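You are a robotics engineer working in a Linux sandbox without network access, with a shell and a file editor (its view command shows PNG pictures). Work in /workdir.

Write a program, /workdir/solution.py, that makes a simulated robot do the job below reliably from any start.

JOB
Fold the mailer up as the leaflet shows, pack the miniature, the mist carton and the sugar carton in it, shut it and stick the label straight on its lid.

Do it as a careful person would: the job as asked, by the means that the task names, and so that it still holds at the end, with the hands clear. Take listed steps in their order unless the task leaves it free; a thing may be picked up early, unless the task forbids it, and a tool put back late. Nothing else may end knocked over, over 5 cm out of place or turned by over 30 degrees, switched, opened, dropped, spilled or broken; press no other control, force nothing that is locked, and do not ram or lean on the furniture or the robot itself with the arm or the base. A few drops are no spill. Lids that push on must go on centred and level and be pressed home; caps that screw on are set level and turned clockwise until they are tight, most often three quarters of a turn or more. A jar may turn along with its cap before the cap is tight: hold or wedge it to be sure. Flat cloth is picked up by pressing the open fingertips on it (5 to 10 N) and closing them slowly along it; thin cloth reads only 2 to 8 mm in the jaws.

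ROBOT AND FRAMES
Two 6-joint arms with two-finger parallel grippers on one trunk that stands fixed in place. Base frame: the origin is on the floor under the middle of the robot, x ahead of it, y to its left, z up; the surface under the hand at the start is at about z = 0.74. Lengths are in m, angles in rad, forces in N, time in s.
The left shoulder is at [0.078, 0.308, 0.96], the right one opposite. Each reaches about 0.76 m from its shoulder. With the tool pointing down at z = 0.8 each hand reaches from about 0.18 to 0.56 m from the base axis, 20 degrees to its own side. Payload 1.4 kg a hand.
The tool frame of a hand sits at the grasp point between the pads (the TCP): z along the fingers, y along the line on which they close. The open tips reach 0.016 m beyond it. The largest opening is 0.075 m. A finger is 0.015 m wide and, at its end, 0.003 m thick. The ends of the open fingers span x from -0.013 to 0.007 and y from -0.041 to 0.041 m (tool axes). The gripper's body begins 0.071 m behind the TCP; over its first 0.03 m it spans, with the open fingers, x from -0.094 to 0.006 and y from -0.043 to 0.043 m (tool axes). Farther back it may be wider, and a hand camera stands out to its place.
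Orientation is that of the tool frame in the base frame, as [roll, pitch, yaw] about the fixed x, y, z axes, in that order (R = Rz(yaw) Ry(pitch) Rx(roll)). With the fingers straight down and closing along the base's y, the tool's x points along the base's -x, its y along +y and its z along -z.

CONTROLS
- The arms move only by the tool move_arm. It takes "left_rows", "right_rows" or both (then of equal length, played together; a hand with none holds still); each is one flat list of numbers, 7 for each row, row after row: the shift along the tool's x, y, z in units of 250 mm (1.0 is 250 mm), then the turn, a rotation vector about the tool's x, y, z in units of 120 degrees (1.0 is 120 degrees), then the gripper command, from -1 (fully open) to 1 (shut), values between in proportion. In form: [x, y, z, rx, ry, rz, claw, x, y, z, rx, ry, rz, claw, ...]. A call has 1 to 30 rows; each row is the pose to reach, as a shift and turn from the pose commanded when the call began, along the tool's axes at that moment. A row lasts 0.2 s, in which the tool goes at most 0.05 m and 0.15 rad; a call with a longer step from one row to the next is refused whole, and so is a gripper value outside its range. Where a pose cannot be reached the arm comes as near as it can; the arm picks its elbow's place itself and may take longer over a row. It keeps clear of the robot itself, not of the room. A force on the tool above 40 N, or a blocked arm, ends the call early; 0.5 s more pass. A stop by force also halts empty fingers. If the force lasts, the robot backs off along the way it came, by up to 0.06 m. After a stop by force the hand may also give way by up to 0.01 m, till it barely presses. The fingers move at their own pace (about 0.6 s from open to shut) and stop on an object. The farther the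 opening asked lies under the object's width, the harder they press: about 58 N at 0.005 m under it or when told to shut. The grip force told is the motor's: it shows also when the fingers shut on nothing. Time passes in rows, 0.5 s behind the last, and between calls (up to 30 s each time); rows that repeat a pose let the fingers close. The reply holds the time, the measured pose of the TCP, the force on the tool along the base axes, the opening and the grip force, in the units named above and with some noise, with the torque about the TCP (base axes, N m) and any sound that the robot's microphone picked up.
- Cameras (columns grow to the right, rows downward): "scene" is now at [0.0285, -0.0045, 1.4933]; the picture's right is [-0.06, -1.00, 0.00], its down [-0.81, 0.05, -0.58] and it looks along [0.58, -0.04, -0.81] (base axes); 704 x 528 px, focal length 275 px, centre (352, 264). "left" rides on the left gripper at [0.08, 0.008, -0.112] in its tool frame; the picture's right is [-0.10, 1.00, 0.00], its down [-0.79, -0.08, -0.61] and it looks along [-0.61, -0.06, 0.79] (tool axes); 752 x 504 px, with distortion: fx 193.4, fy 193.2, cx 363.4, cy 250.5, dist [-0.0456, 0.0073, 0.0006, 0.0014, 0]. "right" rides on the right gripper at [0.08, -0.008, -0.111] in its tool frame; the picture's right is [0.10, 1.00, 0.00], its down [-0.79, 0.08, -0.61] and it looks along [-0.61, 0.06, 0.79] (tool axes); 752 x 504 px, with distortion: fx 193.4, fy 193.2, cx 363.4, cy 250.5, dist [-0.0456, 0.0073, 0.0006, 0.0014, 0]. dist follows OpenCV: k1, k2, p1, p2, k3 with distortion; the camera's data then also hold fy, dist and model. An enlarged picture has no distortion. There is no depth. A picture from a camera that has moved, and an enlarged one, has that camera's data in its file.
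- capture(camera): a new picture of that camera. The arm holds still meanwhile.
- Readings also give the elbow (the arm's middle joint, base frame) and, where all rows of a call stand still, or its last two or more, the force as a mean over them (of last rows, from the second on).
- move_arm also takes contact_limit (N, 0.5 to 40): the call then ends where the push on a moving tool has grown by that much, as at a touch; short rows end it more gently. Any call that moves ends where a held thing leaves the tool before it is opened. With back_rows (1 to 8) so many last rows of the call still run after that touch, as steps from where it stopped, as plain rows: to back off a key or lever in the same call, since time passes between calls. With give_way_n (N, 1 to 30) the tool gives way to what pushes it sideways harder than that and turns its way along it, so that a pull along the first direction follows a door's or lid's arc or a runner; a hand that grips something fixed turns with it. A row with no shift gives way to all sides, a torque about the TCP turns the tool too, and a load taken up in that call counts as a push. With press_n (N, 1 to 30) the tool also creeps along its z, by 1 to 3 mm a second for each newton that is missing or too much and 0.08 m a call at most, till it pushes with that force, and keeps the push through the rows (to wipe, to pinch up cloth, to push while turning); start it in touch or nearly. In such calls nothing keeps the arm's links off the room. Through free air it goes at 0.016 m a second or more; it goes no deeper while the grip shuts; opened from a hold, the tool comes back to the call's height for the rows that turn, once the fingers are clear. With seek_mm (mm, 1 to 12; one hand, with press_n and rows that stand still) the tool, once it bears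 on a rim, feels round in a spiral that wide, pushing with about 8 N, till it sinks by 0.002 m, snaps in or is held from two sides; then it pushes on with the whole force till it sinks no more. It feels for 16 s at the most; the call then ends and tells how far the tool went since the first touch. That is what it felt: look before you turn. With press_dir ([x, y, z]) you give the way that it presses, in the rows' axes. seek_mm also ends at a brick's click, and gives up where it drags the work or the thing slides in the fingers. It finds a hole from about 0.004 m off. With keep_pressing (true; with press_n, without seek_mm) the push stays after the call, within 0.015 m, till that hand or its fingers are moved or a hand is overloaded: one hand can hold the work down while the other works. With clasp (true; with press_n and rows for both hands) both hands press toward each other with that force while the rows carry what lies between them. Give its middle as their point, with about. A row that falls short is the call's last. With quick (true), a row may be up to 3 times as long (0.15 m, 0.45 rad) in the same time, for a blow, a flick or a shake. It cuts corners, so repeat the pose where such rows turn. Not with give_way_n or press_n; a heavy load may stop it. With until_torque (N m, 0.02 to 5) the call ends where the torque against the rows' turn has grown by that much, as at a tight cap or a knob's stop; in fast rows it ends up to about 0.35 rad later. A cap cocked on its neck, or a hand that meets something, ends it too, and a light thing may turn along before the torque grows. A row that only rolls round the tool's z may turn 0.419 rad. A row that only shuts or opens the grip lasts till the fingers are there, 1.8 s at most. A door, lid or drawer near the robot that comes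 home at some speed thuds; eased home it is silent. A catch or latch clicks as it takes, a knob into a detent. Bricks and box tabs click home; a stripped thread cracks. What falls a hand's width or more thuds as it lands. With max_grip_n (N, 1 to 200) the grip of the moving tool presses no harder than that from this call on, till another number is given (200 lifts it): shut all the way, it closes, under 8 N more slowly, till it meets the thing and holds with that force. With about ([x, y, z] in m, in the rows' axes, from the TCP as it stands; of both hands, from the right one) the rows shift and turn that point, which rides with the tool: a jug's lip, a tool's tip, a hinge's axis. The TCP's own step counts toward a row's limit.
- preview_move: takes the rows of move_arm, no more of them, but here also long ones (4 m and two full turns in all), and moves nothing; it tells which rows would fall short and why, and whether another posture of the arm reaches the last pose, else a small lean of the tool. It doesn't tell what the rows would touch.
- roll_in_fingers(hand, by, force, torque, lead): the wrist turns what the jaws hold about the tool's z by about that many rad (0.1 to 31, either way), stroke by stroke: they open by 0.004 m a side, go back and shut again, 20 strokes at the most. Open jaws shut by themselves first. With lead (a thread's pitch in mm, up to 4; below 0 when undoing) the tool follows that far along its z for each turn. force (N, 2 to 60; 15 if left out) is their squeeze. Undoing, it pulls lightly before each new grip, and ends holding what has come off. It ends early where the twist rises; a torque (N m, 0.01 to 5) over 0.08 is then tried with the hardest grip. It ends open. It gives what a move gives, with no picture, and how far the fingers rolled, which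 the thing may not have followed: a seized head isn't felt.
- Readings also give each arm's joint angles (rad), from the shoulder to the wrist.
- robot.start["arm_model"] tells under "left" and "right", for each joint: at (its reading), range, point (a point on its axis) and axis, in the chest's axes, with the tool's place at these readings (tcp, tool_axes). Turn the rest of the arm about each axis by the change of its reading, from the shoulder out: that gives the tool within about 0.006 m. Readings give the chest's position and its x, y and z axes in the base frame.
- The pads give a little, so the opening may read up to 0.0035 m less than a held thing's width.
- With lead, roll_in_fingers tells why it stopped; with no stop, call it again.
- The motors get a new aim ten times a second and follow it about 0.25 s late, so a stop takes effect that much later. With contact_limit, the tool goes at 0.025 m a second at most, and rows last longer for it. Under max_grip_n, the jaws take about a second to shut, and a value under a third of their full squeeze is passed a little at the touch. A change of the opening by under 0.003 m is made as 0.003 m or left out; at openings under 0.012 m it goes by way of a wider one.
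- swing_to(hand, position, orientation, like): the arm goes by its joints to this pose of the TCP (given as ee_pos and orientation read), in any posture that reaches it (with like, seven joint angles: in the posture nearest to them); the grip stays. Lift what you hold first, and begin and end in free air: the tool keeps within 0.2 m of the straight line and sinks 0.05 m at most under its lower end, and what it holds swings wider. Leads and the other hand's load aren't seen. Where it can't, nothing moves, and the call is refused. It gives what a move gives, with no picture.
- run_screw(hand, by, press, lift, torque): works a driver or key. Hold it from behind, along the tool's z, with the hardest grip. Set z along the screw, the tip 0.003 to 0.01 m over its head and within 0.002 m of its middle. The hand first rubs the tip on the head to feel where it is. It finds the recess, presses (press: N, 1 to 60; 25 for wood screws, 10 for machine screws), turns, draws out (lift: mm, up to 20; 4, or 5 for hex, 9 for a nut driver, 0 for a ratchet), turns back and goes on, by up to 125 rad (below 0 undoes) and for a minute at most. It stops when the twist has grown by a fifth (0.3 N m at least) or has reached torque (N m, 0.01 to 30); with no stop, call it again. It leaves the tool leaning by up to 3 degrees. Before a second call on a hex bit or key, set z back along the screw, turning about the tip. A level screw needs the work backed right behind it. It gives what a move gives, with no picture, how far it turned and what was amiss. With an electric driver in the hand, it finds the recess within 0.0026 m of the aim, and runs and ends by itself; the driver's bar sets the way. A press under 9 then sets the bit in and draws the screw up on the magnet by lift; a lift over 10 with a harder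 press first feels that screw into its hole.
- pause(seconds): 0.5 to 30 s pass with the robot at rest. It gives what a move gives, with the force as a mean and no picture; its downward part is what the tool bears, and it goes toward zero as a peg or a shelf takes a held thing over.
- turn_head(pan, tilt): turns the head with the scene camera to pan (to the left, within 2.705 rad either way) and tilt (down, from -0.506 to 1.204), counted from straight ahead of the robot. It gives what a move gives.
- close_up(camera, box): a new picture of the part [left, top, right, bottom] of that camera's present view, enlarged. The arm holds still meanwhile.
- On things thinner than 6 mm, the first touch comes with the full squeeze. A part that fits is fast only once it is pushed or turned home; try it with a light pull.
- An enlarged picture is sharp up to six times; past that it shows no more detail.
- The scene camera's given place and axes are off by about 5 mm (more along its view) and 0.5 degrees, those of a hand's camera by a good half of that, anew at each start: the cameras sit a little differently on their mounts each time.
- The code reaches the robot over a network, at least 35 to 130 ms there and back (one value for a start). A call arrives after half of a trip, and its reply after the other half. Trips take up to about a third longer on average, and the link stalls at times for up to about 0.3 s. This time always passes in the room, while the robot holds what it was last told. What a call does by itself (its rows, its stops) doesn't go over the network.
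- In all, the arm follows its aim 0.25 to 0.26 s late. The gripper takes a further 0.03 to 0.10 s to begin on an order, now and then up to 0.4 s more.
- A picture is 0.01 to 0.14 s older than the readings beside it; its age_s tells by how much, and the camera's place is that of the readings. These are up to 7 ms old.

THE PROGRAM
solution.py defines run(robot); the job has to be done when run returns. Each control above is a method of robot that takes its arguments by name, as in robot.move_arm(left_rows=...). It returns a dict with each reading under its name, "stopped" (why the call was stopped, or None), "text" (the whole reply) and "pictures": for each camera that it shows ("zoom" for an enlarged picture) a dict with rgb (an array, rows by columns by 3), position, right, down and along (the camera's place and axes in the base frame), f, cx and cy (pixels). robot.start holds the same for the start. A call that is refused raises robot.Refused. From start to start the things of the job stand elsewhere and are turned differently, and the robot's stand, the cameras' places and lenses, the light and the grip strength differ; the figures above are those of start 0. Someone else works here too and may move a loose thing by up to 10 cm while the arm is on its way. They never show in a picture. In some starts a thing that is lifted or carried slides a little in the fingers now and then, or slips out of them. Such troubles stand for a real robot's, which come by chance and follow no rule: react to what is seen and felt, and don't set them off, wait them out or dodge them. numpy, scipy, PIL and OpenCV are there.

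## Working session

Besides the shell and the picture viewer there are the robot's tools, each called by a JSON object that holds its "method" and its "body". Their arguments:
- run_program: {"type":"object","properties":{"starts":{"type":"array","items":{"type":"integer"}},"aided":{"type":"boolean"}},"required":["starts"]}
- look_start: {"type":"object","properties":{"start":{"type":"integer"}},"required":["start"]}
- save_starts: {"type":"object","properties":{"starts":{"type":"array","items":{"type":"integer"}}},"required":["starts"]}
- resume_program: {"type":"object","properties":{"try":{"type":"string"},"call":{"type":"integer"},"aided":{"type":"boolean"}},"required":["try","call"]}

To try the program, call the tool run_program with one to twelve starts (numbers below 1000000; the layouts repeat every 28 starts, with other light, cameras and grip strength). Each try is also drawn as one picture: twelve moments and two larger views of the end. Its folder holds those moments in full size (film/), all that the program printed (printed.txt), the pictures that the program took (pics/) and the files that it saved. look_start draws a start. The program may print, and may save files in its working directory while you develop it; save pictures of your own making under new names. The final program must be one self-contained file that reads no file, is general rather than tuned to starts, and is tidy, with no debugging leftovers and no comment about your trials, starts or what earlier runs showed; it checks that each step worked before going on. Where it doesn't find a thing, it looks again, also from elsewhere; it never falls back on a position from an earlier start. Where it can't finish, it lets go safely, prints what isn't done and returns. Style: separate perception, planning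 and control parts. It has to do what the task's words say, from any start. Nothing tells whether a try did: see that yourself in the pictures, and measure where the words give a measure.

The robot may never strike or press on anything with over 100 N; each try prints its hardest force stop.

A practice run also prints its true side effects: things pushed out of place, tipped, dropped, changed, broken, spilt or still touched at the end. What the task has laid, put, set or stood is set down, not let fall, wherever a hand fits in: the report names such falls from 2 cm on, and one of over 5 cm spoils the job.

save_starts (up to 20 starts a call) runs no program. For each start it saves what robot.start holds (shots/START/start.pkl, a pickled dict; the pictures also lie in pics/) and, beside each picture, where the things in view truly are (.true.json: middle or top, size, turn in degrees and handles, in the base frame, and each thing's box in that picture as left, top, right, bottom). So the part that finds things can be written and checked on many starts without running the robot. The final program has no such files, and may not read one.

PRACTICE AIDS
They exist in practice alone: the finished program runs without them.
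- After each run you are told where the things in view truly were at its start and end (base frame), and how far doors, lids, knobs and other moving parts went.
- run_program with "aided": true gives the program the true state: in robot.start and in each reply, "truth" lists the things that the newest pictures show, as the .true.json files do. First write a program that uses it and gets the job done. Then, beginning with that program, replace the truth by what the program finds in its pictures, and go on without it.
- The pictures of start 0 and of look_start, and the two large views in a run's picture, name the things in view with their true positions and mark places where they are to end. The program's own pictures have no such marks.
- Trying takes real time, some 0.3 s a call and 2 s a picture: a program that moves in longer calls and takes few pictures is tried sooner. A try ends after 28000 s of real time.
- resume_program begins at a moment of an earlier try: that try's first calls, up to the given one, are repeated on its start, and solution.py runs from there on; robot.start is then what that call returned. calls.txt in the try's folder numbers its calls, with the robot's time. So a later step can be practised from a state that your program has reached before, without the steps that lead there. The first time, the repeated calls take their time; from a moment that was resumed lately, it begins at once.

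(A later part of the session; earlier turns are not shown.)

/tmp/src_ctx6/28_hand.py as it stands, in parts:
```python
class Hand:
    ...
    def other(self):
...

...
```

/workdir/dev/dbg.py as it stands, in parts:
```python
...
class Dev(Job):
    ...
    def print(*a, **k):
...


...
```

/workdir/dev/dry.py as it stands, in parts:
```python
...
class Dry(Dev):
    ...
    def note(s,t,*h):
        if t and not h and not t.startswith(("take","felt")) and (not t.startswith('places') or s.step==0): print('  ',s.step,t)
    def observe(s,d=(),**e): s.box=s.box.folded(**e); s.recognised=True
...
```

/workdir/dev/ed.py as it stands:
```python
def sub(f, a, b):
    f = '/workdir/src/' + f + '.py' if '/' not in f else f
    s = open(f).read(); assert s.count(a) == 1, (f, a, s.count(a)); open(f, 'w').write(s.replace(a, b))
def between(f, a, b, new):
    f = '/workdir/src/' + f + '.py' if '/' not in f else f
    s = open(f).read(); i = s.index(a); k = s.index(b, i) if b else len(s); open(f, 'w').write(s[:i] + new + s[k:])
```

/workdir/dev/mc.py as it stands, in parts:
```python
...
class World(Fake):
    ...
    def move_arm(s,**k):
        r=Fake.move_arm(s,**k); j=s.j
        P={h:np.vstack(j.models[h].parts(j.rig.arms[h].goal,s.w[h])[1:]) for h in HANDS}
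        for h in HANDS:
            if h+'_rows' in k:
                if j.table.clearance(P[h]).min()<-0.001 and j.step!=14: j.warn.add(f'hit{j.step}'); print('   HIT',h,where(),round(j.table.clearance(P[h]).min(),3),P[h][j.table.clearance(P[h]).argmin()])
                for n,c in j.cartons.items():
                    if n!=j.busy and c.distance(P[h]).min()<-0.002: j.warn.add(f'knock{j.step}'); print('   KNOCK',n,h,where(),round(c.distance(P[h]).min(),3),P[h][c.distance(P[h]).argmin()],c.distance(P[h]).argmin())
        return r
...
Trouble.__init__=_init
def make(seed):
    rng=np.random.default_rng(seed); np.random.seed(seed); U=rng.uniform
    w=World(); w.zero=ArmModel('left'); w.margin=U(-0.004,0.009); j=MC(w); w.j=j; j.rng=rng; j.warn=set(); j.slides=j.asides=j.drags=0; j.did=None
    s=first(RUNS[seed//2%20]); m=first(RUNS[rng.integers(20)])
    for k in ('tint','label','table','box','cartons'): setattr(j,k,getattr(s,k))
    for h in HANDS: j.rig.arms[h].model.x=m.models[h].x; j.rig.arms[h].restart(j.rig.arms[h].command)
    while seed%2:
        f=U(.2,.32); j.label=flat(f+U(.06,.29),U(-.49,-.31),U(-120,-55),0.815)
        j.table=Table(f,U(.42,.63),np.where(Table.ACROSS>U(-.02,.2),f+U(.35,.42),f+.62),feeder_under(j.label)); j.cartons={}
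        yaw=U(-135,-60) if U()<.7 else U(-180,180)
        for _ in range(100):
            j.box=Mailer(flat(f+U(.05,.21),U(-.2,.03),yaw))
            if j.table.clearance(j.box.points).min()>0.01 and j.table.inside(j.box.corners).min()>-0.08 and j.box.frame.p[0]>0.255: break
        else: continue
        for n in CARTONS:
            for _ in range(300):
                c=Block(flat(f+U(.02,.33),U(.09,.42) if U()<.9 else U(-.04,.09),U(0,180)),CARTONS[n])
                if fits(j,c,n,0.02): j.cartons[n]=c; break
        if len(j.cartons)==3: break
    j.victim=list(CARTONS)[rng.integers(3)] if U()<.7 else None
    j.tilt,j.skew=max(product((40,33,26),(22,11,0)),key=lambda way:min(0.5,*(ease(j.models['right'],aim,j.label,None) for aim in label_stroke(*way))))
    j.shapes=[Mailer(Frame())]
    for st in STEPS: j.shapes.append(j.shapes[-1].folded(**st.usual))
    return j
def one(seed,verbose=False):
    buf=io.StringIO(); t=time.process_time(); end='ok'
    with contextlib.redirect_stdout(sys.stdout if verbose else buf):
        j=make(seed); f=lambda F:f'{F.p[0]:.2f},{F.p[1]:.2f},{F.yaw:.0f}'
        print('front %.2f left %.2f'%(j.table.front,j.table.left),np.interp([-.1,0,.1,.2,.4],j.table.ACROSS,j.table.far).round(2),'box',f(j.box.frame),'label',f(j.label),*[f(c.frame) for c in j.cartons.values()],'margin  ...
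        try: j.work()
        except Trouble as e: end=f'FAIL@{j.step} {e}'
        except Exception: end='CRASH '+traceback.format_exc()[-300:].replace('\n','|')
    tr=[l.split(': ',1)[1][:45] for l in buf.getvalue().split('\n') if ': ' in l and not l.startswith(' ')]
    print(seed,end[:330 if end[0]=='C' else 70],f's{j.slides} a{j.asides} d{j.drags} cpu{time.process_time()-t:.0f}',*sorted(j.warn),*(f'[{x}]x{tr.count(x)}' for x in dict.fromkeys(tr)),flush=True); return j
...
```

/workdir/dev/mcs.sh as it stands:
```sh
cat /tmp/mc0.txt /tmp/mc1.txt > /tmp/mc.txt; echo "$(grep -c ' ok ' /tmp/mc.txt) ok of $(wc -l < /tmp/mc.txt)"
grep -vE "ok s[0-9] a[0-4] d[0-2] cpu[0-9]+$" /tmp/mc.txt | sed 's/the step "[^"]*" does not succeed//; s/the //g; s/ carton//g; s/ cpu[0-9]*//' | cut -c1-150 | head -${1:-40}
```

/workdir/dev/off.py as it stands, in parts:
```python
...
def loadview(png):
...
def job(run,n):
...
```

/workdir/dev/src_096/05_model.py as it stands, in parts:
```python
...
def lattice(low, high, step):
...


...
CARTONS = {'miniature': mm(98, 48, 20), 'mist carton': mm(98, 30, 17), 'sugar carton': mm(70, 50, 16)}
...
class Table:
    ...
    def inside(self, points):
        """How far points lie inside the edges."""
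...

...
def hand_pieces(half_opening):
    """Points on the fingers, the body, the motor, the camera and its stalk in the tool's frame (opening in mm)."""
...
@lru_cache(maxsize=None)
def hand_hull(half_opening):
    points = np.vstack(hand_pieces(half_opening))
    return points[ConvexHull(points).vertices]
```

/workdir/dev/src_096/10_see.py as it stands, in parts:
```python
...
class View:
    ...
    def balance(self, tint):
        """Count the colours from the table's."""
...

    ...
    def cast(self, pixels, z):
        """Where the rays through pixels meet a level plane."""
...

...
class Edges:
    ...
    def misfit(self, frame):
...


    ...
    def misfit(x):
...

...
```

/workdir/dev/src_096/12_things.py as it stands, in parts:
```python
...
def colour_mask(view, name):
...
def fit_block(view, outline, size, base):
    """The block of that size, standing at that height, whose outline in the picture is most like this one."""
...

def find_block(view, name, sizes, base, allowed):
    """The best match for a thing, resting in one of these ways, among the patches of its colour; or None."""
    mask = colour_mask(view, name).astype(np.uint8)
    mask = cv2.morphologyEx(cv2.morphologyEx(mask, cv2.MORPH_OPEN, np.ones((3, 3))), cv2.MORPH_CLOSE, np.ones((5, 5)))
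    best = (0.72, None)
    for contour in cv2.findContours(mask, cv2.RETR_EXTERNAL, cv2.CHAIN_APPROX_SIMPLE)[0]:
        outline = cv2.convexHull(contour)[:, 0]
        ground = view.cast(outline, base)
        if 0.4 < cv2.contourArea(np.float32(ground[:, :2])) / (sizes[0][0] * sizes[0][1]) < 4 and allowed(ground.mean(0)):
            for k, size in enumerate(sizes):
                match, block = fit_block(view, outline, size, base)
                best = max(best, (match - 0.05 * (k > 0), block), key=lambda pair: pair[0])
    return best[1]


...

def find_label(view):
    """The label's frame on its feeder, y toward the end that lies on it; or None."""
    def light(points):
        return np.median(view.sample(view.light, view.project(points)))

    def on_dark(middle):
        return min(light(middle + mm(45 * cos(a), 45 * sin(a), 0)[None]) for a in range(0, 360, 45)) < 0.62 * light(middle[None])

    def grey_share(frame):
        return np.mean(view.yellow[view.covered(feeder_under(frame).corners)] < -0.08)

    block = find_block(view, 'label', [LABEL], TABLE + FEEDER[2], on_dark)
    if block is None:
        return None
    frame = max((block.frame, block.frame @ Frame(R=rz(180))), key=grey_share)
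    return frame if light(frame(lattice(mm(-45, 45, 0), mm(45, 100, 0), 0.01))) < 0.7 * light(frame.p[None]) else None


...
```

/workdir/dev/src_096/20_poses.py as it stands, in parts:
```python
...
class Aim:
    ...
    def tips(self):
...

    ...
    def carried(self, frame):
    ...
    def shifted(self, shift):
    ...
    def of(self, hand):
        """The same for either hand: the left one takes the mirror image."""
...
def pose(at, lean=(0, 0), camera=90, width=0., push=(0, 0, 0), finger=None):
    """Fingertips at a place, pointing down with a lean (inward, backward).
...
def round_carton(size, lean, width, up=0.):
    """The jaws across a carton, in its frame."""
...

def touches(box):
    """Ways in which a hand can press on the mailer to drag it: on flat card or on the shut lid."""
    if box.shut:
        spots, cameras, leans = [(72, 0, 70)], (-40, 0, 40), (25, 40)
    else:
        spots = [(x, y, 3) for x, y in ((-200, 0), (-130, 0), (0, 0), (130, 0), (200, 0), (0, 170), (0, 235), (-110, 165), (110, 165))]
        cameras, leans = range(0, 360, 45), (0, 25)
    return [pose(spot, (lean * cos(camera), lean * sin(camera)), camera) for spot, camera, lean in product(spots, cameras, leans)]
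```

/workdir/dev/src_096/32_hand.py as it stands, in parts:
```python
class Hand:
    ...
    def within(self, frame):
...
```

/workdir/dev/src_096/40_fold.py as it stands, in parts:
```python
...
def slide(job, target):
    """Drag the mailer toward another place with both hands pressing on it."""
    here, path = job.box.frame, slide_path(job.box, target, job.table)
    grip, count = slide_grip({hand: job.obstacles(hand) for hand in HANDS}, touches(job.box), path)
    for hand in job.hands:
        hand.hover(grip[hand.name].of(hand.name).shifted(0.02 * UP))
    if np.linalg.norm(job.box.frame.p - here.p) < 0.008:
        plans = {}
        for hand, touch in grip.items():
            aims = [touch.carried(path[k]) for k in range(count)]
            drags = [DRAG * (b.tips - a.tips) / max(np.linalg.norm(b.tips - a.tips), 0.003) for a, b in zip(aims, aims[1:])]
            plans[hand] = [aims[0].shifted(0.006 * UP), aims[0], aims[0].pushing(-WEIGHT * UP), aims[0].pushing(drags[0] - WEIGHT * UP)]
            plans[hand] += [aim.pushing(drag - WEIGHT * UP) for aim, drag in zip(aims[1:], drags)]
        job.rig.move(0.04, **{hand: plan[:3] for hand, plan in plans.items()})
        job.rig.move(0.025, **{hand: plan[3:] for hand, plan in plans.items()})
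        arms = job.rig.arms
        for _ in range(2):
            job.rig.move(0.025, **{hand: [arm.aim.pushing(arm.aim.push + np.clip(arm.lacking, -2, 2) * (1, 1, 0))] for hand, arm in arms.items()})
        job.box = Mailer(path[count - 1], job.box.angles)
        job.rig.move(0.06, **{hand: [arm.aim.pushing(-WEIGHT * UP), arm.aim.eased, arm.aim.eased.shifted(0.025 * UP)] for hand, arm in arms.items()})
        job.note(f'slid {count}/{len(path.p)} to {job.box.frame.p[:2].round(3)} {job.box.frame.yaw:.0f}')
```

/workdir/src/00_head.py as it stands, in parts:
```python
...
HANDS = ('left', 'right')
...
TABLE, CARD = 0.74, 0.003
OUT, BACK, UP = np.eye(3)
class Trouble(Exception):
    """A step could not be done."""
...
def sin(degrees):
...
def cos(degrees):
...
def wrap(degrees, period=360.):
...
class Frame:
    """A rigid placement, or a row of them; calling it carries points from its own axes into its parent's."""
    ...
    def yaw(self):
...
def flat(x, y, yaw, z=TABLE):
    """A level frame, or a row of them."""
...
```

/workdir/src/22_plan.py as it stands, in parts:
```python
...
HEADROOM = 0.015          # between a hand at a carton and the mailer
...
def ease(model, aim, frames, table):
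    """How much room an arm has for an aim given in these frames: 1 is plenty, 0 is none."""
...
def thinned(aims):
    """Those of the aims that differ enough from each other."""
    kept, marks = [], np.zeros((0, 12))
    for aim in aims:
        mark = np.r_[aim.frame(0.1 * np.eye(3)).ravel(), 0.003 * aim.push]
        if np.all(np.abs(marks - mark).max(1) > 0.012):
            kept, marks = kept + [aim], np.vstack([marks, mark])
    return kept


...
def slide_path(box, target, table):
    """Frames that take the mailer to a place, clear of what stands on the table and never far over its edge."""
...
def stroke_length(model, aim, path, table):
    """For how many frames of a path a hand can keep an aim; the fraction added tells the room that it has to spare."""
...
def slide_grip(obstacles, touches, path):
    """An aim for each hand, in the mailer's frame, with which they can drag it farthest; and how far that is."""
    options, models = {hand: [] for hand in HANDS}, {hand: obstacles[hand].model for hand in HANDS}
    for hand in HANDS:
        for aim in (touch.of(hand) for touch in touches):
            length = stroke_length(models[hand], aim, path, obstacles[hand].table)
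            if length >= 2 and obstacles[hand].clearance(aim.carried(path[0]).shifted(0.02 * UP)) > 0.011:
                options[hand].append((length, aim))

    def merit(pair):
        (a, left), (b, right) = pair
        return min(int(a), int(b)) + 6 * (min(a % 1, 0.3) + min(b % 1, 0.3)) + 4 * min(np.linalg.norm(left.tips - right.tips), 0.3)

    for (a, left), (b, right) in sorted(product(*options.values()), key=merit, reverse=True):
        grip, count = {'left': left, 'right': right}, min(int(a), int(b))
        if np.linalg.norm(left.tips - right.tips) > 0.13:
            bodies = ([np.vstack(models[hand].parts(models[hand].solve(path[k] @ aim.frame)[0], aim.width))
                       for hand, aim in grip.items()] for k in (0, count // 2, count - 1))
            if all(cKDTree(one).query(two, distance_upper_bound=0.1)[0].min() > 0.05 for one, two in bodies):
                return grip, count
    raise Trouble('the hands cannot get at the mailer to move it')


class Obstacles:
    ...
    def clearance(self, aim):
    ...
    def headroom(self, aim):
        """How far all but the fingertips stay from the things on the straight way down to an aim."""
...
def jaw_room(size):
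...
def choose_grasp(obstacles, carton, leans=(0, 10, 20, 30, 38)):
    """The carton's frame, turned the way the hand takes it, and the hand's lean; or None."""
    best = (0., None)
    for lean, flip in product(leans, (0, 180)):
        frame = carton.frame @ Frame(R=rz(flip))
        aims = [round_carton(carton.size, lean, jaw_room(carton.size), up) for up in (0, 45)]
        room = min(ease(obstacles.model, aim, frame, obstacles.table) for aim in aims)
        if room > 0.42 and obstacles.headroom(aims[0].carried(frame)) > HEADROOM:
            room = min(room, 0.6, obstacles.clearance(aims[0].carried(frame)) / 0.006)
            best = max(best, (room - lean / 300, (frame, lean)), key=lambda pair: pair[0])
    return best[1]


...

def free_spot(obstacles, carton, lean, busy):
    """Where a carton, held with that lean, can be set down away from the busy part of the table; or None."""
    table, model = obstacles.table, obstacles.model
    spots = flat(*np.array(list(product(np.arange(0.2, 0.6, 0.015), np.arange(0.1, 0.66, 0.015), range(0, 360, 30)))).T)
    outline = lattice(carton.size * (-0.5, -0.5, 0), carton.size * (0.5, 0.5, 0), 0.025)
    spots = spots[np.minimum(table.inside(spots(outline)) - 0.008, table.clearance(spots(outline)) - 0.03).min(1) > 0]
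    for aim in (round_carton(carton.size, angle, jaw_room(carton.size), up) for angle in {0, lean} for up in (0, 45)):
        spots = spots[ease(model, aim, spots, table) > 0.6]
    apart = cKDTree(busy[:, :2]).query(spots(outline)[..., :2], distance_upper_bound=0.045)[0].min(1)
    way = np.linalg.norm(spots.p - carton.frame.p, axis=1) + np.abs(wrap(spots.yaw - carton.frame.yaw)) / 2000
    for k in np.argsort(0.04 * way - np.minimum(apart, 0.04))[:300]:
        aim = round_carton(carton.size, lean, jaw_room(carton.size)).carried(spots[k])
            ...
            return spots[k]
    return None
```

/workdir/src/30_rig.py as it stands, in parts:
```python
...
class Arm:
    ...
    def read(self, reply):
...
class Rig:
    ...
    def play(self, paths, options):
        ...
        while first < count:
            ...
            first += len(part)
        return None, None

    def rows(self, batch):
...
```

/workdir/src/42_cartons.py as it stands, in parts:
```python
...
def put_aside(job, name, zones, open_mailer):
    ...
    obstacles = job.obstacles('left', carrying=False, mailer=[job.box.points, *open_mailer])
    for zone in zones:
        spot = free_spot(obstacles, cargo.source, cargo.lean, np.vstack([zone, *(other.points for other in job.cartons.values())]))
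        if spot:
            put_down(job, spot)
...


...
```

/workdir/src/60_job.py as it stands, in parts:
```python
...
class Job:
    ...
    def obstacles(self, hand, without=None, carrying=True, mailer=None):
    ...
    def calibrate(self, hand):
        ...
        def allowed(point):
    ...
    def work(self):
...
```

View /workdir/pics/m.png

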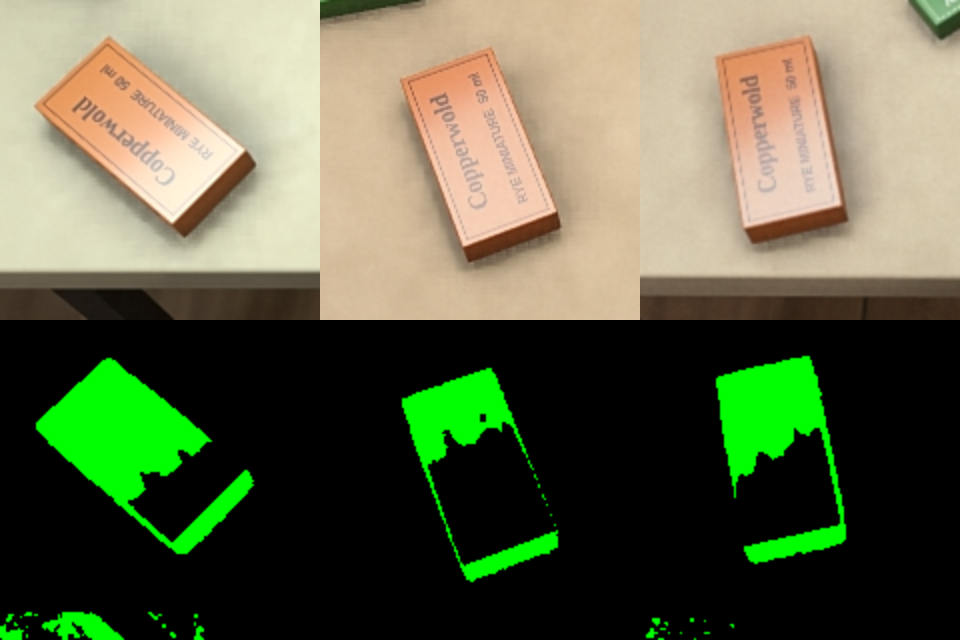

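```bash
cd /workdir && cat > /tmp/e.py <<'E'
exec(open('/workdir/dev/ed.py').read())
between('12_things','def find_block','def find_label','''def patch_outlines(view, name, base):
    """Outlines round the patches of a thing's colour; also round two near ones, which glare may have parted."""
    mask = colour_mask(view, name).astype(np.uint8)
    mask = cv2.morphologyEx(cv2.morphologyEx(mask, cv2.MORPH_OPEN, np.ones((3, 3))), cv2.MORPH_CLOSE, np.ones((5, 5)))
    hulls = [cv2.convexHull(contour)[:, 0] for contour in cv2.findContours(mask, cv2.RETR_EXTERNAL, cv2.CHAIN_APPROX_SIMPLE)[0]]
    hulls = sorted(hulls, key=cv2.contourArea)[-12:]
    middles = [view.cast(hull, base).mean(0) for hull in hulls]
    return hulls + [cv2.convexHull(np.vstack([hulls[i], hulls[k]]))[:, 0] for i in range(len(hulls)) for k in range(i)
                    if np.linalg.norm(middles[i] - middles[k]) < 0.1]


def find_block(view, name, sizes, base, allowed):
    """The best match for a thing, resting in one of these ways, among the patches of its colour; or None."""
    best = (0.72, None)
    for outline in patch_outlines(view, name, base):
        ground = view.cast(outline, base)
        if 0.4 < cv2.contourArea(np.float32(ground[:, :2])) / (sizes[0][0] * sizes[0][1]) < 4 and allowed(ground.mean(0)):
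            for k, size in enumerate(sizes):
                match, block = fit_block(view, outline, size, base)
                best = max(best, (match - 0.05 * (k > 0), block), key=lambda pair: pair[0])
    return best[1]


def find_carton(view, name, allowed):
    length, width, height = CARTONS[name]
    return find_block(view, name, [(length, width, height), (length, height, width)], TABLE, allowed)


''')
sub('/workdir/dev/mc.py',"    while seed%2:","    for n,c in j.cartons.items(): c.size=CARTONS[n]\n    while seed%2:")
E
python3 /tmp/e.py; cat > /tmp/a.py <<'E'
import sys
exec(open('/workdir/dev/off.py').read())
cv2.setNumThreads(1)
new_c,new_l=find_carton,find_label
O=dict(globals()); exec(open('/workdir/dev/src_096/12_things.py').read(),O)
N=0
for d in sorted(glob.glob('/workdir/runs/0[789]*'))[int(sys.argv[1])::2]:
    fs=glob.glob(d+'/state*.pkl'); r=os.path.basename(d)
    if int(r[:3])<76 or not fs: continue
    n=min(int(f.split('state')[-1][:-4]) for f in fs)
    if n>120: continue
    j=job(r,n); P=sorted(glob.glob(d+'/pics/0??_*.png')); k=max(i for i,p in enumerate(P) if 'right' in p)
    ok=lambda q:j.table.inside(q)>0 and j.table.clearance(q)>0
    for p in [q for q in P[:9] if 'zoom' in q][1:3]+P[k+1:k+5:3]:
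        if 'zoom' not in p: continue
        v=loadview(p); v.frame=j.rig.eye_error@v.frame; v.balance(j.tint)
        for name in (['label'] if p<P[k] else CARTONS):
            a,b=(O['find_label'](v),new_l(v)) if name=='label' else [c and c.frame for c in (O['find_carton'](v,name,ok),new_c(v,name,ok))]
            N+=1
            if (a is None)!=(b is None) or (a and (np.linalg.norm(a.p-b.p)>0.0015 or abs(wrap(a.yaw-b.yaw,180))>2)): print(r,p[-12:-9],name[:5],*[x and (x.p[:2].round(3),round(x.yaw)) for x in (a,b)])
print(N)
E
(python3 /tmp/a.py 0 > /tmp/a.txt & python3 /tmp/a.py 1 >/tmp/b.txt; wait); cat /tmp/a.txt /tmp/b.txt | sed 's/array//g' | head -50
```

```text
194
080_start10 075 minia (([0.381, 0.187]), -74) (([0.389, 0.196]), 15)
083_start140 075 minia None (([0.374, 0.117]), 22)
083_start152 086 minia (([0.303, 0.283]), 140) (([0.313, 0.29 ]), 52)
185
```

```bash
cd /workdir && cat > /tmp/e.py <<'E'
exec(open('/workdir/dev/ed.py').read())
M='/workdir/dev/mc.py'
sub(M,"def make(seed):","class _E:\n    def misfit(s,c): return 0\nRig.hand_view=lambda s,h:(None,Frame())\nsight_blank=lambda *a:_E()\ndef _refit(s,sights): s.count=len(sights)\nArm.refit=_refit\ndef make(seed):")
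sub(M,"        try: j.work()\n","        try:\n            for h in j.hands:\n                j.calibrate(h.within(Frame()))\n                if h.arm.count<6: j.warn.add(f'stations{h.arm.count}')\n            j.work()\n")
E
python3 /tmp/e.py; sed -i 's/ok s\[0-9\] a\[0-4\] d\[0-2\]/ok s([0-9]|1[0-2]) a[0-4] d[0-3]/' dev/mcs.sh; (python3 dev/mc.py 100 200 > /tmp/mc0.txt 2>&1 & python3 dev/mc.py 200 300 > /tmp/mc1.txt 2>&1; wait); sh dev/mcs.sh 60
```

```text
Still running in the background as job /tmp/bash_jobs.1000/5e13b6dd35e6 (pid 10413).
```

```bash
cd /workdir && sh dev/mcs.sh 70
```

```text
197 ok of 200
113 ok s11 a1 d0 hit6
114 ok s7 a3 d1 pushed
121 ok s8 a3 d0 [ear slips in jaws]x1
126 ok s6 a2 d1 [ear slips in jaws]x1
127 FAIL@0  s0 a48 d0 [there is no room for sugar]x48 [mailer cannot be brought to its place]x4
134 ok s9 a1 d0 [side wall slips in jaws]x1
136 ok s6 a1 d2 [ear slips in jaws]x1
137 FAIL@0  s0 a48 d0 [there is no room for sugar]x48 [mailer cannot be brought to its place]x4
154 ok s7 a2 d1 pushed
156 ok s5 a2 d1 hit6
187 ok s19 a0 d0
194 ok s9 a3 d3 pushed
199 ok s26 a0 d0 [mailer cannot be brought to its place]x1
207 ok s6 a1 d1 pushed
208 ok s4 a3 d0 [there is no room for sugar]x1
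211 ok s7 a2 d1 hit0 hit6
213 ok s13 a1 d1
219 ok s5 a4 d0 [ear slips in jaws]x1
227 ok s9 a3 d0 hit0
234 ok s8 a2 d1 pushed
249 ok s8 a15 d0 [there is no room for mist]x12 [mailer cannot be brought to its place]x1
273 ok s6 a1 d0 [ear slips in jaws]x1
274 ok s10 a2 d1 knock5 pushed
275 ok s19 a2 d0
295 FAIL@0  s0 a2 d0 [hands cannot get at mailer to move it]x48 [mailer cannot be brought to its place]x4
```

```bash
cd /workdir && (timeout 280 python3 dev/mc.py v 127 137 249 208 > /tmp/a.txt & timeout 280 python3 dev/mc.py v 295 199 156 274 113 227 > /tmp/b.txt; wait); cat /tmp/a.txt /tmp/b.txt | awk '/^front/{delete s} !s[$0]++' | sed 's/  */ /g; s/ 0.74 *\]/]/' | tr '\n' ';' | sed 's/front 0/\n\nfront 0/g' | cut -c1-900
```

```text
front 0.24 left 0.62 [0.86 0.86 0.78 0.6 0.6 ] box 0.31,0.02,-66 label 0.51,-0.43,-82 0.39,0.38,16 0.43,0.27,9 0.53,0.25,79 margin -0.003; -1 calibrated left [0.0, 0.0, 0.0, 0.0, 0.0, 0.0, 0.0, 0.0, 0.0]; -1 calibrated right [0.0, 0.0, 0.0, 0.0, 0.0, 0.0, 0.0, 0.0, 0.0]; 0 places 390,-40,-90:0.0 390,-40,-90:0.0 390,-40,-90:0.0 390,-40,-90:0.0 390,-40,-90:0.0 390,-40,-90:0.3 390,-20,-100:0.0 390,-20,-100:0.0 390,-20,-100:0.0 365,-0,-90:0.1 365,-0,-90:0.1 365,-0,-90:0.1 403,-20,-90:0.0 403,-20,-90:0.0 403,-20,-90:0.0;making room: there is no room for the sugar carton; 0 aside sugar carton [0.533 0.248] -101;the left back ear: the mailer cannot be brought to its place;127 FAIL@0 the step "the left back ear" does not succeed s0 a48 d0 cpu92;

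front 0.25 left 0.54 [0.87 0.79 0.61 0.61 0.61] box 0.31,-0.17,-73 label 0.46,-0.41,-89 0.42,0.41,134 0.36,0.27,153 0.53,0.10,50 margin 0.007; -1 calibrated left [0.0, 0.0, 0.0, 0.0, 0.0, 0.0, 0.0, 0.0]; -1 calibrated right [0.0, 0.0, 0.0, 0.0, 0.0, 0.0, 0.0, 0.0]; 0 places 390,-100,-80:0.0 415,-100,-100:0.0 415,-100,-100:0.0 415,-100,-80:0.0 415,-100,-80:0.0 415,-100,-80:0.0 415,60,-80:0.0 365,-0,-90:0.1 365,-0,-90:0.1 365,-0,-90:0.1 365,-0,-90:0.1 365,-0,-90:0.1 390,20,-80:0.1 390,20,-80:0.0 390,20,-80:0.1;making room: there is no room for the sugar carton; 0 aside sugar carton [0.534 0.103] -130;the left back ear: the mailer cannot be brought to its place;137 FAIL@0 the step "the left back ear" does not succeed s0 a48 d0 cpu57;

front 0.31 left 0.42 [0.93 0.85 0.67 0.67 0.67] box 0.47,-0.08,20 label 0.38,-0.33,-61 0.56,0.33,79 0.42,0.33,9 0.49,0.23,160 margin 0.008; -1 calibrated left [0.0, 0.0, 0.0, 0.0, 0.0, 0.0, 0.0]; -1 calibrated right [0.0, 0.0, 0.0, 0.0, 0.0, 0.0, 0.0, 0.0]; 0 places 390,20,-90:0.0 390,20,-90:0.0 390,20,-90:0.0 390,20,-90:0.0 390,20,-90:0.0 390,-20,-80:3.9 403,160,-80:0.0 390,-0,-90:0.0 390,-0,-90:0.0 390,-0,-90:0.0 390,-0,-90:0.0 415,60,-90:0.0 415,-40,-90:0.0 415,-40,-90:0.0 415,-40,-90:0.0; 0 aside sugar carton [0.365 0.385] 180; 0 slid 18/25 to [0.403 0.002] -58; 0 slid 10/10 to [0.39 0.02] -90; 5 aside sugar carton [0.515 0.235] 180;making room: there is no room for the mist carton; 5 aside mist carton [0.423 0.325] -171;the back and left walls: the mailer cannot be brought to its place; 5 aside mist carton [0.44 0.385] 180; 5 slid 6/6 to [ 0.39 -0.02] -80; 5 slid 4/4 to [ 0.39 -0.02

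front 0.32 left 0.53 [0.94 0.82 0.71 0.7 0.69] box 0.42,-0.05,-95 label 0.55,-0.35,-90 0.46,0.32,152 0.56,0.16,81 0.59,0.31,29 margin 0.008; -1 calibrated left [0.0, 0.0, 0.0, 0.0, 0.0, 0.0, 0.0]; -1 calibrated right [0.0, 0.0, 0.0, 0.0, 0.0, 0.0, 0.0, 0.0, 0.0]; 0 places 415,-40,-90:0.0 415,-40,-90:0.0 415,-40,-90:0.0 415,-40,-90:0.0 440,-40,-100:0.1 440,-40,-100:0.4 440,-40,-100:0.1 390,-0,-90:0.0 390,-0,-90:0.0 390,-0,-90:0.0 390,-0,-90:0.0 390,-0,-90:1.0 428,-40,-90:0.0 428,-40,-90:0.0 428,-40,-90:0.0; 0 aside mist carton [0.35 0.295] -90; 0 slid 5/5 to [ 0.415 -0.04 ] -90; 5 aside miniature [0.455 0.37] 180;DISTURB sugar carton [0.6318 0.381] 17;making room: there is no room for the sugar carton; 5 aside sugar carton [0.632 0.381] -163; 6 drawn 6/6 to [ 0.403 -0.04 ] -100; 10 drawn 5/6 to [ 0.382 -0.039] -92; 12 drawn 5/5 to [ 0.428 -0.04 ] -90;208 ok s4 a3 d0 cpu12;

front 0.32 left 0.51 [0.94 0.94 0.85 0.68 0.68] box 0.50,-0.10,-135 label 0.58,-0.45,-99 0.61,0.16,35 0.44,0.09,4 0.53,0.37,175 margin -0.002; -1 calibrated left [0.0, 0.0, 0.0, 0.0, 0.0, 0.0, 0.0]; -1 calibrated right [0.0, 0.0, 0.0, 0.0, 0.0, 0.0, 0.0, 0.0, 0.0]; 0 places 403,20,-90:0.0 403,20,-90:0.0 403,20,-90:0.0 403,20,-90:0.0 403,20,-90:0.0 403,-100,-80:0.0 415,40,-80:0.0 415,40,-80:0.3 415,40,-80:0.3 415,40,-80:0.3 415,40,-80:0.0 403,-0,-90:0.0 403,-0,-90:0.0 403,-0,-90:0.0 403,-0,-90:1.0; 0 aside mist carton [0.395 0.325] 180;DISTURB miniature [0.578 0.2344] 26; 0 aside miniature [0.44 0.445] -150;making room: the hands cannot get at the mailer to move it;the left back ear: the mailer cannot be brought to its place;295 FAIL@0 the step "the left back ear" does not succeed s0 a2 d0 cpu32;

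front 0.21 left 0.47 [0.83 0.58 0.58 0.58 0.58] box 0.29,0.03,-63 label 0.30,-0.39,-55 0.31,0.36,106 0.46,0.34,4 0.38,0.40,100 margin 0.005; -1 calibrated left [0.0, 0.0, 0.0, 0.0, 0.0, 0.0, 0.0, 0.0, 0.0]; -1 calibrated right [0.0, 0.0, 0.0, 0.0, 0.0, 0.0, 0.0, 0.0]; 0 places 353,-100,-60:0.4 465,-160,-90:5.8 353,-20,-110:0.6 353,-20,-110:0.3 378,-60,-100:1.2 403,-160,-80:30.9 440,100,-80:0.1 353,-40,-90:0.2 353,-40,-90:0.2 353,-40,-90:0.2 353,-40,-90:0.2 353,-40,-90:0.3 428,-40,-90:0.0 428,-40,-90:0.0 428,-40,-90:0.0; 0 slid 11/11 to [ 0.353 -0.1 ] -60; 1 slid 15/15 to [ 0.465 -0.16 ] -90; 1 slid 4/4 to [ 0.465 -0.16 ] -90;the front wall: the mailer cannot be brought to its place; 2 slid 4/16 to [ 0.518 -0.196] -92; 2 slid 18/18 to [ 0.353 -0.02 ] -110; 4 slid 8/8 to [ 0.378 -0.06 ] -100; 5 slid 10/10 to [ 0.402 -0.16 ] -80; 5 slid 4/4 to [ 0.403 -0.16 ] -80; 6 drawn 18/18 to [0.39 0.1

front 0.27 left 0.58 [0.89 0.89 0.8 0.67 0.67] box 0.38,-0.03,-90 label 0.42,-0.38,-108 0.47,0.34,82 0.58,0.35,92 0.52,0.23,176 margin -0.002; -1 calibrated left [0.0, 0.0, 0.0, 0.0, 0.0, 0.0, 0.0, 0.0, 0.0]; -1 calibrated right [0.0, 0.0, 0.0, 0.0, 0.0, 0.0, 0.0, 0.0, 0.0]; 0 places 403,-40,-90:0.0 403,-40,-90:0.0 403,-40,-90:0.0 415,-60,-80:0.0 415,-60,-80:0.0 415,-60,-80:0.1 428,60,-80:0.0 403,-20,-90:0.0 403,-20,-90:0.0 403,-20,-90:0.0 403,-20,-90:0.0 403,-20,-90:0.0 403,-0,-80:0.1 403,-0,-80:0.0 403,-0,-80:0.0;drag mist carton left [-0.02 0.0346 0. ] [ 0.18 0.18 -0.97]; 0 aside mist carton [0.56 0.37] 90; 0 slid 5/5 to [ 0.403 -0.04 ] -90; 3 slid 6/6 to [ 0.415 -0.06 ] -80;DISTURB miniature [0.4249 0.2746] 94; 5 aside miniature [0.395 0.385] 90; 6 drawn 10/10 to [0.428 0.06 ] -80; HIT right ['fold_second_side:223', 'stand_side_up:143'] -0.001 [ 0.4354 -0.3188 0.8112]; 7 drawn 10/10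 

front 0.19 left 0.52 [0.79 0.71 0.56 0.54 0.53] box 0.29,-0.08,-94 label 0.30,-0.45,-81 0.41,0.20,66 0.28,0.25,172 0.22,0.11,95 margin 0.009; -1 calibrated left [0.0, 0.0, 0.0, 0.0, 0.0, 0.0, 0.0, 0.0]; -1 calibrated right [0.0, 0.0, 0.0, 0.0, 0.0, 0.0, 0.0, 0.0, 0.0]; 0 places 378,-120,-80:0.1 415,-120,-90:0.0 415,-120,-90:0.0 403,-120,-80:0.2 403,-120,-80:0.2 403,-120,-80:0.2 415,40,-90:0.0 403,-0,-70:0.1 403,-0,-70:0.1 403,-0,-70:0.1 403,-0,-70:0.1 403,-0,-90:0.0 415,-40,-90:0.0 415,-40,-90:0.0 415,-40,-90:0.1;drag sugar carton left [0.07 0. 0. ] [-0.26 0. -0.97]; 0 aside sugar carton [0.29 0.34] 90; 0 slid 8/8 to [ 0.378 -0.12 ] -80; 0 slid 4/4 to [ 0.378 -0.12 ] -80; 1 slid 7/7 to [ 0.415 -0.12 ] -90; 1 slid 4/4 to [ 0.415 -0.12 ] -90; 3 slid 6/6 to [ 0.403 -0.12 ] -80;DISTURB miniature [0.3542 0.2051] 54; KNOCK mist carton left ['put_aside:95', 'take_carton:59'] -0.005 [0.3267 0.23

front 0.22 left 0.52 [0.84 0.63 0.57 0.57 0.57] box 0.40,-0.15,-4 label 0.42,-0.41,-55 0.44,0.41,130 0.29,0.30,67 0.34,0.19,24 margin -0.003; -1 calibrated left [0.0, 0.0, 0.0, 0.0, 0.0, 0.0, 0.0]; -1 calibrated right [0.0, 0.0, 0.0, 0.0, 0.0, 0.0, 0.0, 0.0, 0.0]; 0 places 353,-100,-90:0.3 378,-80,-90:1.0 378,-80,-90:0.1 378,-80,-90:0.7 378,-80,-90:0.1 390,-80,-90:38.4 415,80,-90:0.0 378,-0,-80:0.1 378,-0,-80:0.1 378,-0,-80:0.1 378,-0,-80:0.1 403,-0,-90:0.1 403,-0,-90:0.0 403,-0,-90:0.0 403,-0,-90:0.5; 0 slid 16/18 to [ 0.318 -0.098] -80; 1 aside sugar carton [0.275 0.415] -150; 1 slid 8/8 to [ 0.378 -0.08 ] -90; 1 slid 4/4 to [ 0.378 -0.08 ] -90; 2 slid 5/5 to [ 0.365 -0.08 ] -90; 3 slid 4/4 to [ 0.365 -0.08 ] -90; 4 slid 4/4 to [ 0.365 -0.08 ] -90; 5 slid 5/5 to [ 0.39 -0.08] -90; 5 slid 4/4 to [ 0.39 -0.08] -90; 6 drawn 12/12 to [0.415 0.08 ] -90; HIT right ['fold_second_side:223',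 's

front 0.22 left 0.43 [0.84 0.84 0.84 0.58 0.58] box 0.35,-0.07,-107 label 0.37,-0.34,-97 0.49,0.20,109 0.33,0.36,58 0.26,0.26,27 margin 0.002; -1 calibrated left [0.0, 0.0, 0.0, 0.0, 0.0, 0.0, 0.0, 0.0]; -1 calibrated right [0.0, 0.0, 0.0, 0.0, 0.0, 0.0, 0.0, 0.0, 0.0]; 0 places 403,-20,-90:0.4 403,-20,-90:0.0 403,-20,-90:0.0 403,-20,-90:0.0 403,-20,-90:0.0 403,-20,-90:2.5 415,120,-90:0.0 390,-0,-80:0.0 390,-0,-80:0.0 390,-0,-80:0.0 390,-0,-80:0.0 403,20,-90:0.0 415,-20,-90:0.1 415,-20,-90:0.0 415,-20,-90:0.0; 0 aside miniature [0.455 0.31] 120; 0 slid 11/11 to [ 0.403 -0.02 ] -90; 0 slid 4/4 to [ 0.403 -0.02 ] -90; 0 slid 5/5 to [ 0.403 -0.02 ] -90; HIT left ['fold_back_ear:52', 'swing_over:35'] -0.003 [0.6116 0.2004 0.9319]; HIT left ['fold_back_ear:52', 'swing_over:36'] -0.005 [0.6116 0.2004 0.9199]; 3 slid 9/9 to [ 0.378 -0.02 ] -80; 4 slid 5/5 to [ 0.378 -0.02 ] -80; 5 aside mist ca
```

```bash
cd /workdir && grep -A3 KNOCK /tmp/b.txt | head -5 | cut -c1-200; sed -n 59p src/42_cartons.py; sed -n '/^def stand_side_up/,/^def roll_side/p' src/40_fold.py; sed -n '/^def swing_over/,/^def fold_back/p' src/40_fold.py; grep -B2 -A1 "HIT" /tmp/b.txt | cut -c1-150 | head -8; sed -i 's/not t.startswith(("take","felt"))/not t.startswith(("take","felt","calib"))/' dev/dry.py; cat > /tmp/a.py <<'E'
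__name__='x'
exec(open('/workdir/dev/mc.py').read())
j=make(295); j.cartons={}
path=slide_path(j.box,flat(.403,.02,-90),j.table); print(path.p[:4],path.yaw[:4])
for h in HANDS:
    o=j.obstacles(h); L=[(round(float(stroke_length(o.model,t.of(h),path,j.table)),1),tuple((t.of(h).tips[:2]*1000).round().tolist()),round(float(o.clearance(t.of(h).carried(path[0]).shifted(.02*UP))),3)) for t in touches(j.box)]
    print(h,sorted(L)[::-1][:8])
E
python3 /tmp/a.py
```

```text
   KNOCK mist carton left ['put_aside:95', 'take_carton:59'] -0.005 [0.3267 0.2327 0.75  ] 337
   5 aside miniature [0.26 0.13 0.74] -120
   6 drawn 13/13 to [0.403 0.04 ] -90
   7 drawn 9/9 to [ 0.403 -0.   ] -70
        taker.go(round_carton(size, lean, room), speed=0.06)
def stand_side_up(hand, holder, lift):
    """The holder tips the mailer up so that the fingers get under the side's flat strip. Gives whether they have raised it."""
    job, held, outer = hand.job, holder.aim, 'outer' + hand.side
    hand.reach(under_side(255, 50))
    holder.go(held.eased, held.eased.shifted(lift / 1000 * UP), speed=0.06)
    hand.job.note('raised', holder)
    hand.go(under_side(255, 8))
    hand.go(under_side(215, 8), under_side(212, 30), speed=0.05)
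    holder.go(held.eased, held, speed=0.06)
    job.observe(**{outer: 15})
    if job.box.stands_open or job.back_angle() > 82:
        hand.go(*(behind_side(a) for a in steps(15, 90, 8)), speed=0.08)
        hand.job.note('90', hand)
        if not job.lies_flat(outer):
            return True
        hand.go(*(behind_side(a).eased for a in steps(90, 15, 15)))
    hand.go(under_side(255, 30), under_side(255, 50), speed=0.06)
    job.observe(**{outer: 0})
    return False


def roll_side(hand, holder):
def swing_over(hand, panel, first, last, most):
    """Get a finger behind a panel that stands at an angle, swing it over its crease and let it spring back."""
    depth = panel.depth(first)
    hand.reach(panel.at(first, depth, press=0, clear=15, up=12))
    hand.go(panel.at(first, depth, press=0, clear=15), speed=0.06)
    hand.settle()
    hand.go(panel.at(first, depth, press=0), panel.at(first, depth, 3), speed=0.04)
    hand.job.note('behind', hand)
    hand.follow([panel.at(angle, np.interp(angle, (first, first + 40), (depth, 14)), np.interp(angle, (20, 60), (3, 0)))
                 for angle in steps(first, last, 12)], most)
    hand.job.note('over', hand)
    hand.wait(6)
    hand.go(*(panel.at(angle, 14, press=0) for angle in steps(last, 70, 12)), speed=0.08)
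    hand.go(hand.aim.shifted((10 * panel.way + 45 * UP) / 1000))
    hand.park()


def fold_back_ear(hand, holder):
   5 aside miniature [0.395 0.385 0.74 ] 90
   6 drawn 10/10 to [0.428 0.06 ] -80
   HIT right ['fold_second_side:223', 'stand_side_up:143'] -0.001 [ 0.4354 -0.3188  0.8112]
   7 drawn 10/10 to [ 0.403 -0.02 ] -90
--
   5 slid 4/4 to [ 0.39 -0.08] -90
   6 drawn 12/12 to [0.415 0.08 ] -90
   HIT right ['fold_second_side:223', 'stand_side_up:143'] -0.002 [ 0.4697 -0.2999  0.8124]
[[ 0.5009 -0.1     0.74  ]
 [ 0.4951 -0.0933  0.74  ]
 [ 0.4893 -0.0867  0.74  ]
 [ 0.4836 -0.0801  0.74  ]] [-134.5547 -132.2097 -129.8648 -127.5198]
left [(-0.2, (0.0, 0.0), -1.593), (-0.4, (130.0, 0.0), -2.473), (-0.7, (200.0, 0.0), -4.58), (-0.7, (130.0, 0.0), -4.543), (-0.7, (0.0, 0.0), -4.286), (-0.7, (-130.0, 0.0), -4.714), (-0.8, (0.0, 0.0), -5.05), (-0.9, (200.0, 0.0), -5.899)]
right [(20.4, (200.0, 0.0), 0.02), (20.4, (200.0, 0.0), 0.02), (20.4, (200.0, 0.0), 0.02), (20.4, (200.0, 0.0), 0.02), (20.4, (200.0, 0.0), 0.02), (20.4, (200.0, 0.0), 0.018), (20.4, (200.0, 0.0), 0.018), (20.4, (200.0, 0.0), 0.018)]
```

```bash
cd /workdir && sed -i "s/P\[h\]\[j.table.clearance(P\[h\]).argmin()\])/P[h][j.table.clearance(P[h]).argmin()],[round(float(j.table.clearance(p).min()),3) for p in j.models[h].parts(j.rig.arms[h].goal,s.w[h])])/" dev/mc.py; (python3 dev/mc.py v 227 211 25 > /tmp/a.txt & python3 dev/mc.py v 156 113 > /tmp/b.txt; wait); grep -h HIT /tmp/a.txt /tmp/b.txt | cut -c1-220
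```

```text
   HIT left ['fold_back_ear:52', 'swing_over:35'] -0.003 [0.6116 0.2004 0.9319] [0.296, 0.074, 0.057, -0.003, 0.066, 0.209, 0.015, 0.049, 0.176, 0.13]
   HIT left ['fold_back_ear:52', 'swing_over:36'] -0.005 [0.6116 0.2004 0.9199] [0.293, 0.072, 0.055, -0.005, 0.064, 0.207, 0.013, 0.047, 0.174, 0.128]
   HIT left ['fold_back_ear:52', 'swing_over:35'] -0.006 [0.6159 0.1102 0.9207] [0.306, 0.081, 0.06, -0.006, 0.021, 0.153, 0.024, 0.056, 0.185, 0.113]
   HIT left ['fold_back_ear:52', 'swing_over:36'] -0.008 [0.6159 0.1101 0.9088] [0.302, 0.079, 0.058, -0.008, 0.019, 0.151, 0.023, 0.055, 0.184, 0.111]
   HIT right ['fold_second_side:223', 'stand_side_up:143'] -0.003 [ 0.4813 -0.3296  0.8124] [0.255, 0.089, 0.02, 0.015, 0.05, 0.036, 0.003, -0.003, 0.036, 0.026]
   HIT left ['fold_back_ear:52', 'swing_over:36'] -0.002 [0.6145 0.1539 0.908 ] [0.308, 0.084, 0.064, -0.002, 0.043, 0.182, 0.03, 0.063, 0.193, 0.126]
   HIT right ['fold_second_side:223', 'stand_side_up:143'] -0.001 [ 0.4354 -0.3188  0.8112] [0.217, 0.1, 0.036, 0.035, 0.077, 0.064, 0.033, 0.035, -0.001, 0.018]
   HIT right ['fold_second_side:223', 'stand_side_up:143'] -0.002 [ 0.4697 -0.2999  0.8124] [0.261, 0.091, 0.02, 0.019, 0.053, 0.039, 0.004, -0.002, 0.049, 0.029]
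```

```bash
cd /workdir && cat > /tmp/e.py <<'E'
exec(open('/workdir/dev/ed.py').read())
sub('05_model','''def hand_hull(half_opening):
    points = np.vstack(hand_pieces(half_opening))
    return points[ConvexHull(points).vertices]
''','''def hand_hull(half_opening):
    """The hand's outermost points, and a few of those between them."""
    points = np.vstack(hand_pieces(half_opening))
    return points[np.union1d(ConvexHull(points).vertices, np.unique(np.round(points / 0.035), axis=0, return_index=True)[1])]
''')
sub('22_plan','.max(1) > 0.012):','.max(1) > 0.009):')
sub('22_plan','room = min(room, 0.6, obstacles.clearance(aims[0].carried(frame)) / 0.006)','room = min(room, 0.6, obstacles.clearance(aims[0].carried(frame).shifted(0.006 * UP)) / 0.004 - 1)')
between('20_poses','def touches',None,'''def touches(box, stretched):
    """Ways in which a hand can press on the mailer to drag it: on flat card or on the shut lid. A stretched hand leans more."""
    if box.shut:
        spots, cameras, leans = [(72, 0, 70)], (-40, 0, 40), (25, 40)
    else:
        spots = [(x, y, 3) for x, y in ((-200, 0), (-130, 0), (0, 0), (130, 0), (200, 0), (0, 170), (0, 235), (-110, 165), (110, 165))]
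        spots += [(x, -85, 3) for x in (-75, 75) if stretched and box.angles['front'] < 10]
        cameras, leans = range(0, 360, 45), (0, 25, 42) if stretched else (0, 25)
    return [pose(spot, (lean * cos(camera), lean * sin(camera)), camera) for spot, camera, lean in product(spots, cameras, leans)]
''')
sub('22_plan','''    raise Trouble('the hands cannot get at the mailer to move it')
''','''    return None
''')
sub('22_plan','farthest; and how far that is."""','farthest, and how far that is; or None."""')
sub('40_fold','''    grip, count = slide_grip({hand: job.obstacles(hand) for hand in HANDS}, touches(job.box), path)
''','''    obstacles = {hand: job.obstacles(hand) for hand in HANDS}
    found = slide_grip(obstacles, touches(job.box, False), path) or slide_grip(obstacles, touches(job.box, True), path)
    if found is None:
        raise Trouble('the hands cannot get at the mailer to move it')
    grip, count = found
''')
between('22_plan','def free_spot',None,'''def free_spot(obstacles, carton, lean, busy, upright):
    """Where a carton held with that lean can be set down off the busy part of the table, if need be for an upright hand; or None."""
    table, model = obstacles.table, obstacles.model
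    spots = flat(*np.array(list(product(np.arange(0.2, 0.66, 0.015), np.arange(0.1, 0.66, 0.015), range(0, 360, 30)))).T)
    outline = lattice(carton.size * (-0.5, -0.5, 0), carton.size * (0.5, 0.5, 0), 0.025)
    spots = spots[np.minimum(table.inside(spots(outline)) - 0.008, table.clearance(spots(outline)) - 0.03).min(1) > 0]
    for aim in (round_carton(carton.size, angle, jaw_room(carton.size), up) for angle in {lean, 0 if upright else lean} for up in (0, 45)):
        spots = spots[ease(model, aim, spots, table) > 0.6]
    apart = cKDTree(busy[:, :2]).query(spots(outline)[..., :2], distance_upper_bound=0.045)[0].min(1)
    way = np.linalg.norm(spots.p - carton.frame.p, axis=1) + np.abs(wrap(spots.yaw - carton.frame.yaw)) / 2000
    for k in np.argsort(0.04 * way - np.minimum(apart, 0.04))[:600]:
        aim = round_carton(carton.size, lean, jaw_room(carton.size)).carried(spots[k])
        if apart[k] > 0.02 and obstacles.clearance(aim.shifted(0.006 * UP)) > 0.008 and obstacles.headroom(aim) > HEADROOM + 0.012:
            return spots[k]
    return None
''')
sub('42_cartons','''    for zone in zones:
        spot = free_spot(obstacles, cargo.source, cargo.lean, np.vstack([zone, *(other.points for other in job.cartons.values())]))
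''','''    for upright, zone in product((True, False), zones):
        busy = np.vstack([zone, *(other.points for other in job.cartons.values())])
        spot = free_spot(obstacles, cargo.source, cargo.lean, busy, upright)
''')
E
python3 /tmp/e.py; (timeout 500 python3 dev/mc.py l 127 137 249 208 58 69 77 > /tmp/a.txt & timeout 500 python3 dev/mc.py l 295 156 274 113 227 211 25 65 > /tmp/b.txt; wait); cat /tmp/a.txt /tmp/b.txt | cut -c1-200
```

```text
127 ok s6 a1 d0 cpu16
137 ok s7 a2 d0 cpu17
249 ok s8 a16 d0 cpu27 [there is no room for the mist carton]x12 [the mailer cannot be brought to its place]x1
208 ok s4 a3 d0 cpu16
58 ok s7 a2 d1 cpu15
69 ok s7 a3 d0 cpu15
77 ok s7 a2 d0 cpu15
295 ok s4 a2 d0 cpu14
156 ok s5 a2 d1 cpu19
274 ok s9 a2 d2 cpu24 pushed
113 ok s11 a1 d0 cpu19
227 ok s9 a3 d0 cpu18 hit0
211 ok s7 a2 d1 cpu18 hit0
25 ok s6 a1 d0 cpu14 hit0
65 ok s14 a3 d0 cpu23 hit5 [the ear slips in the jaws]x1 [there is no room for the sugar carton]x1
```

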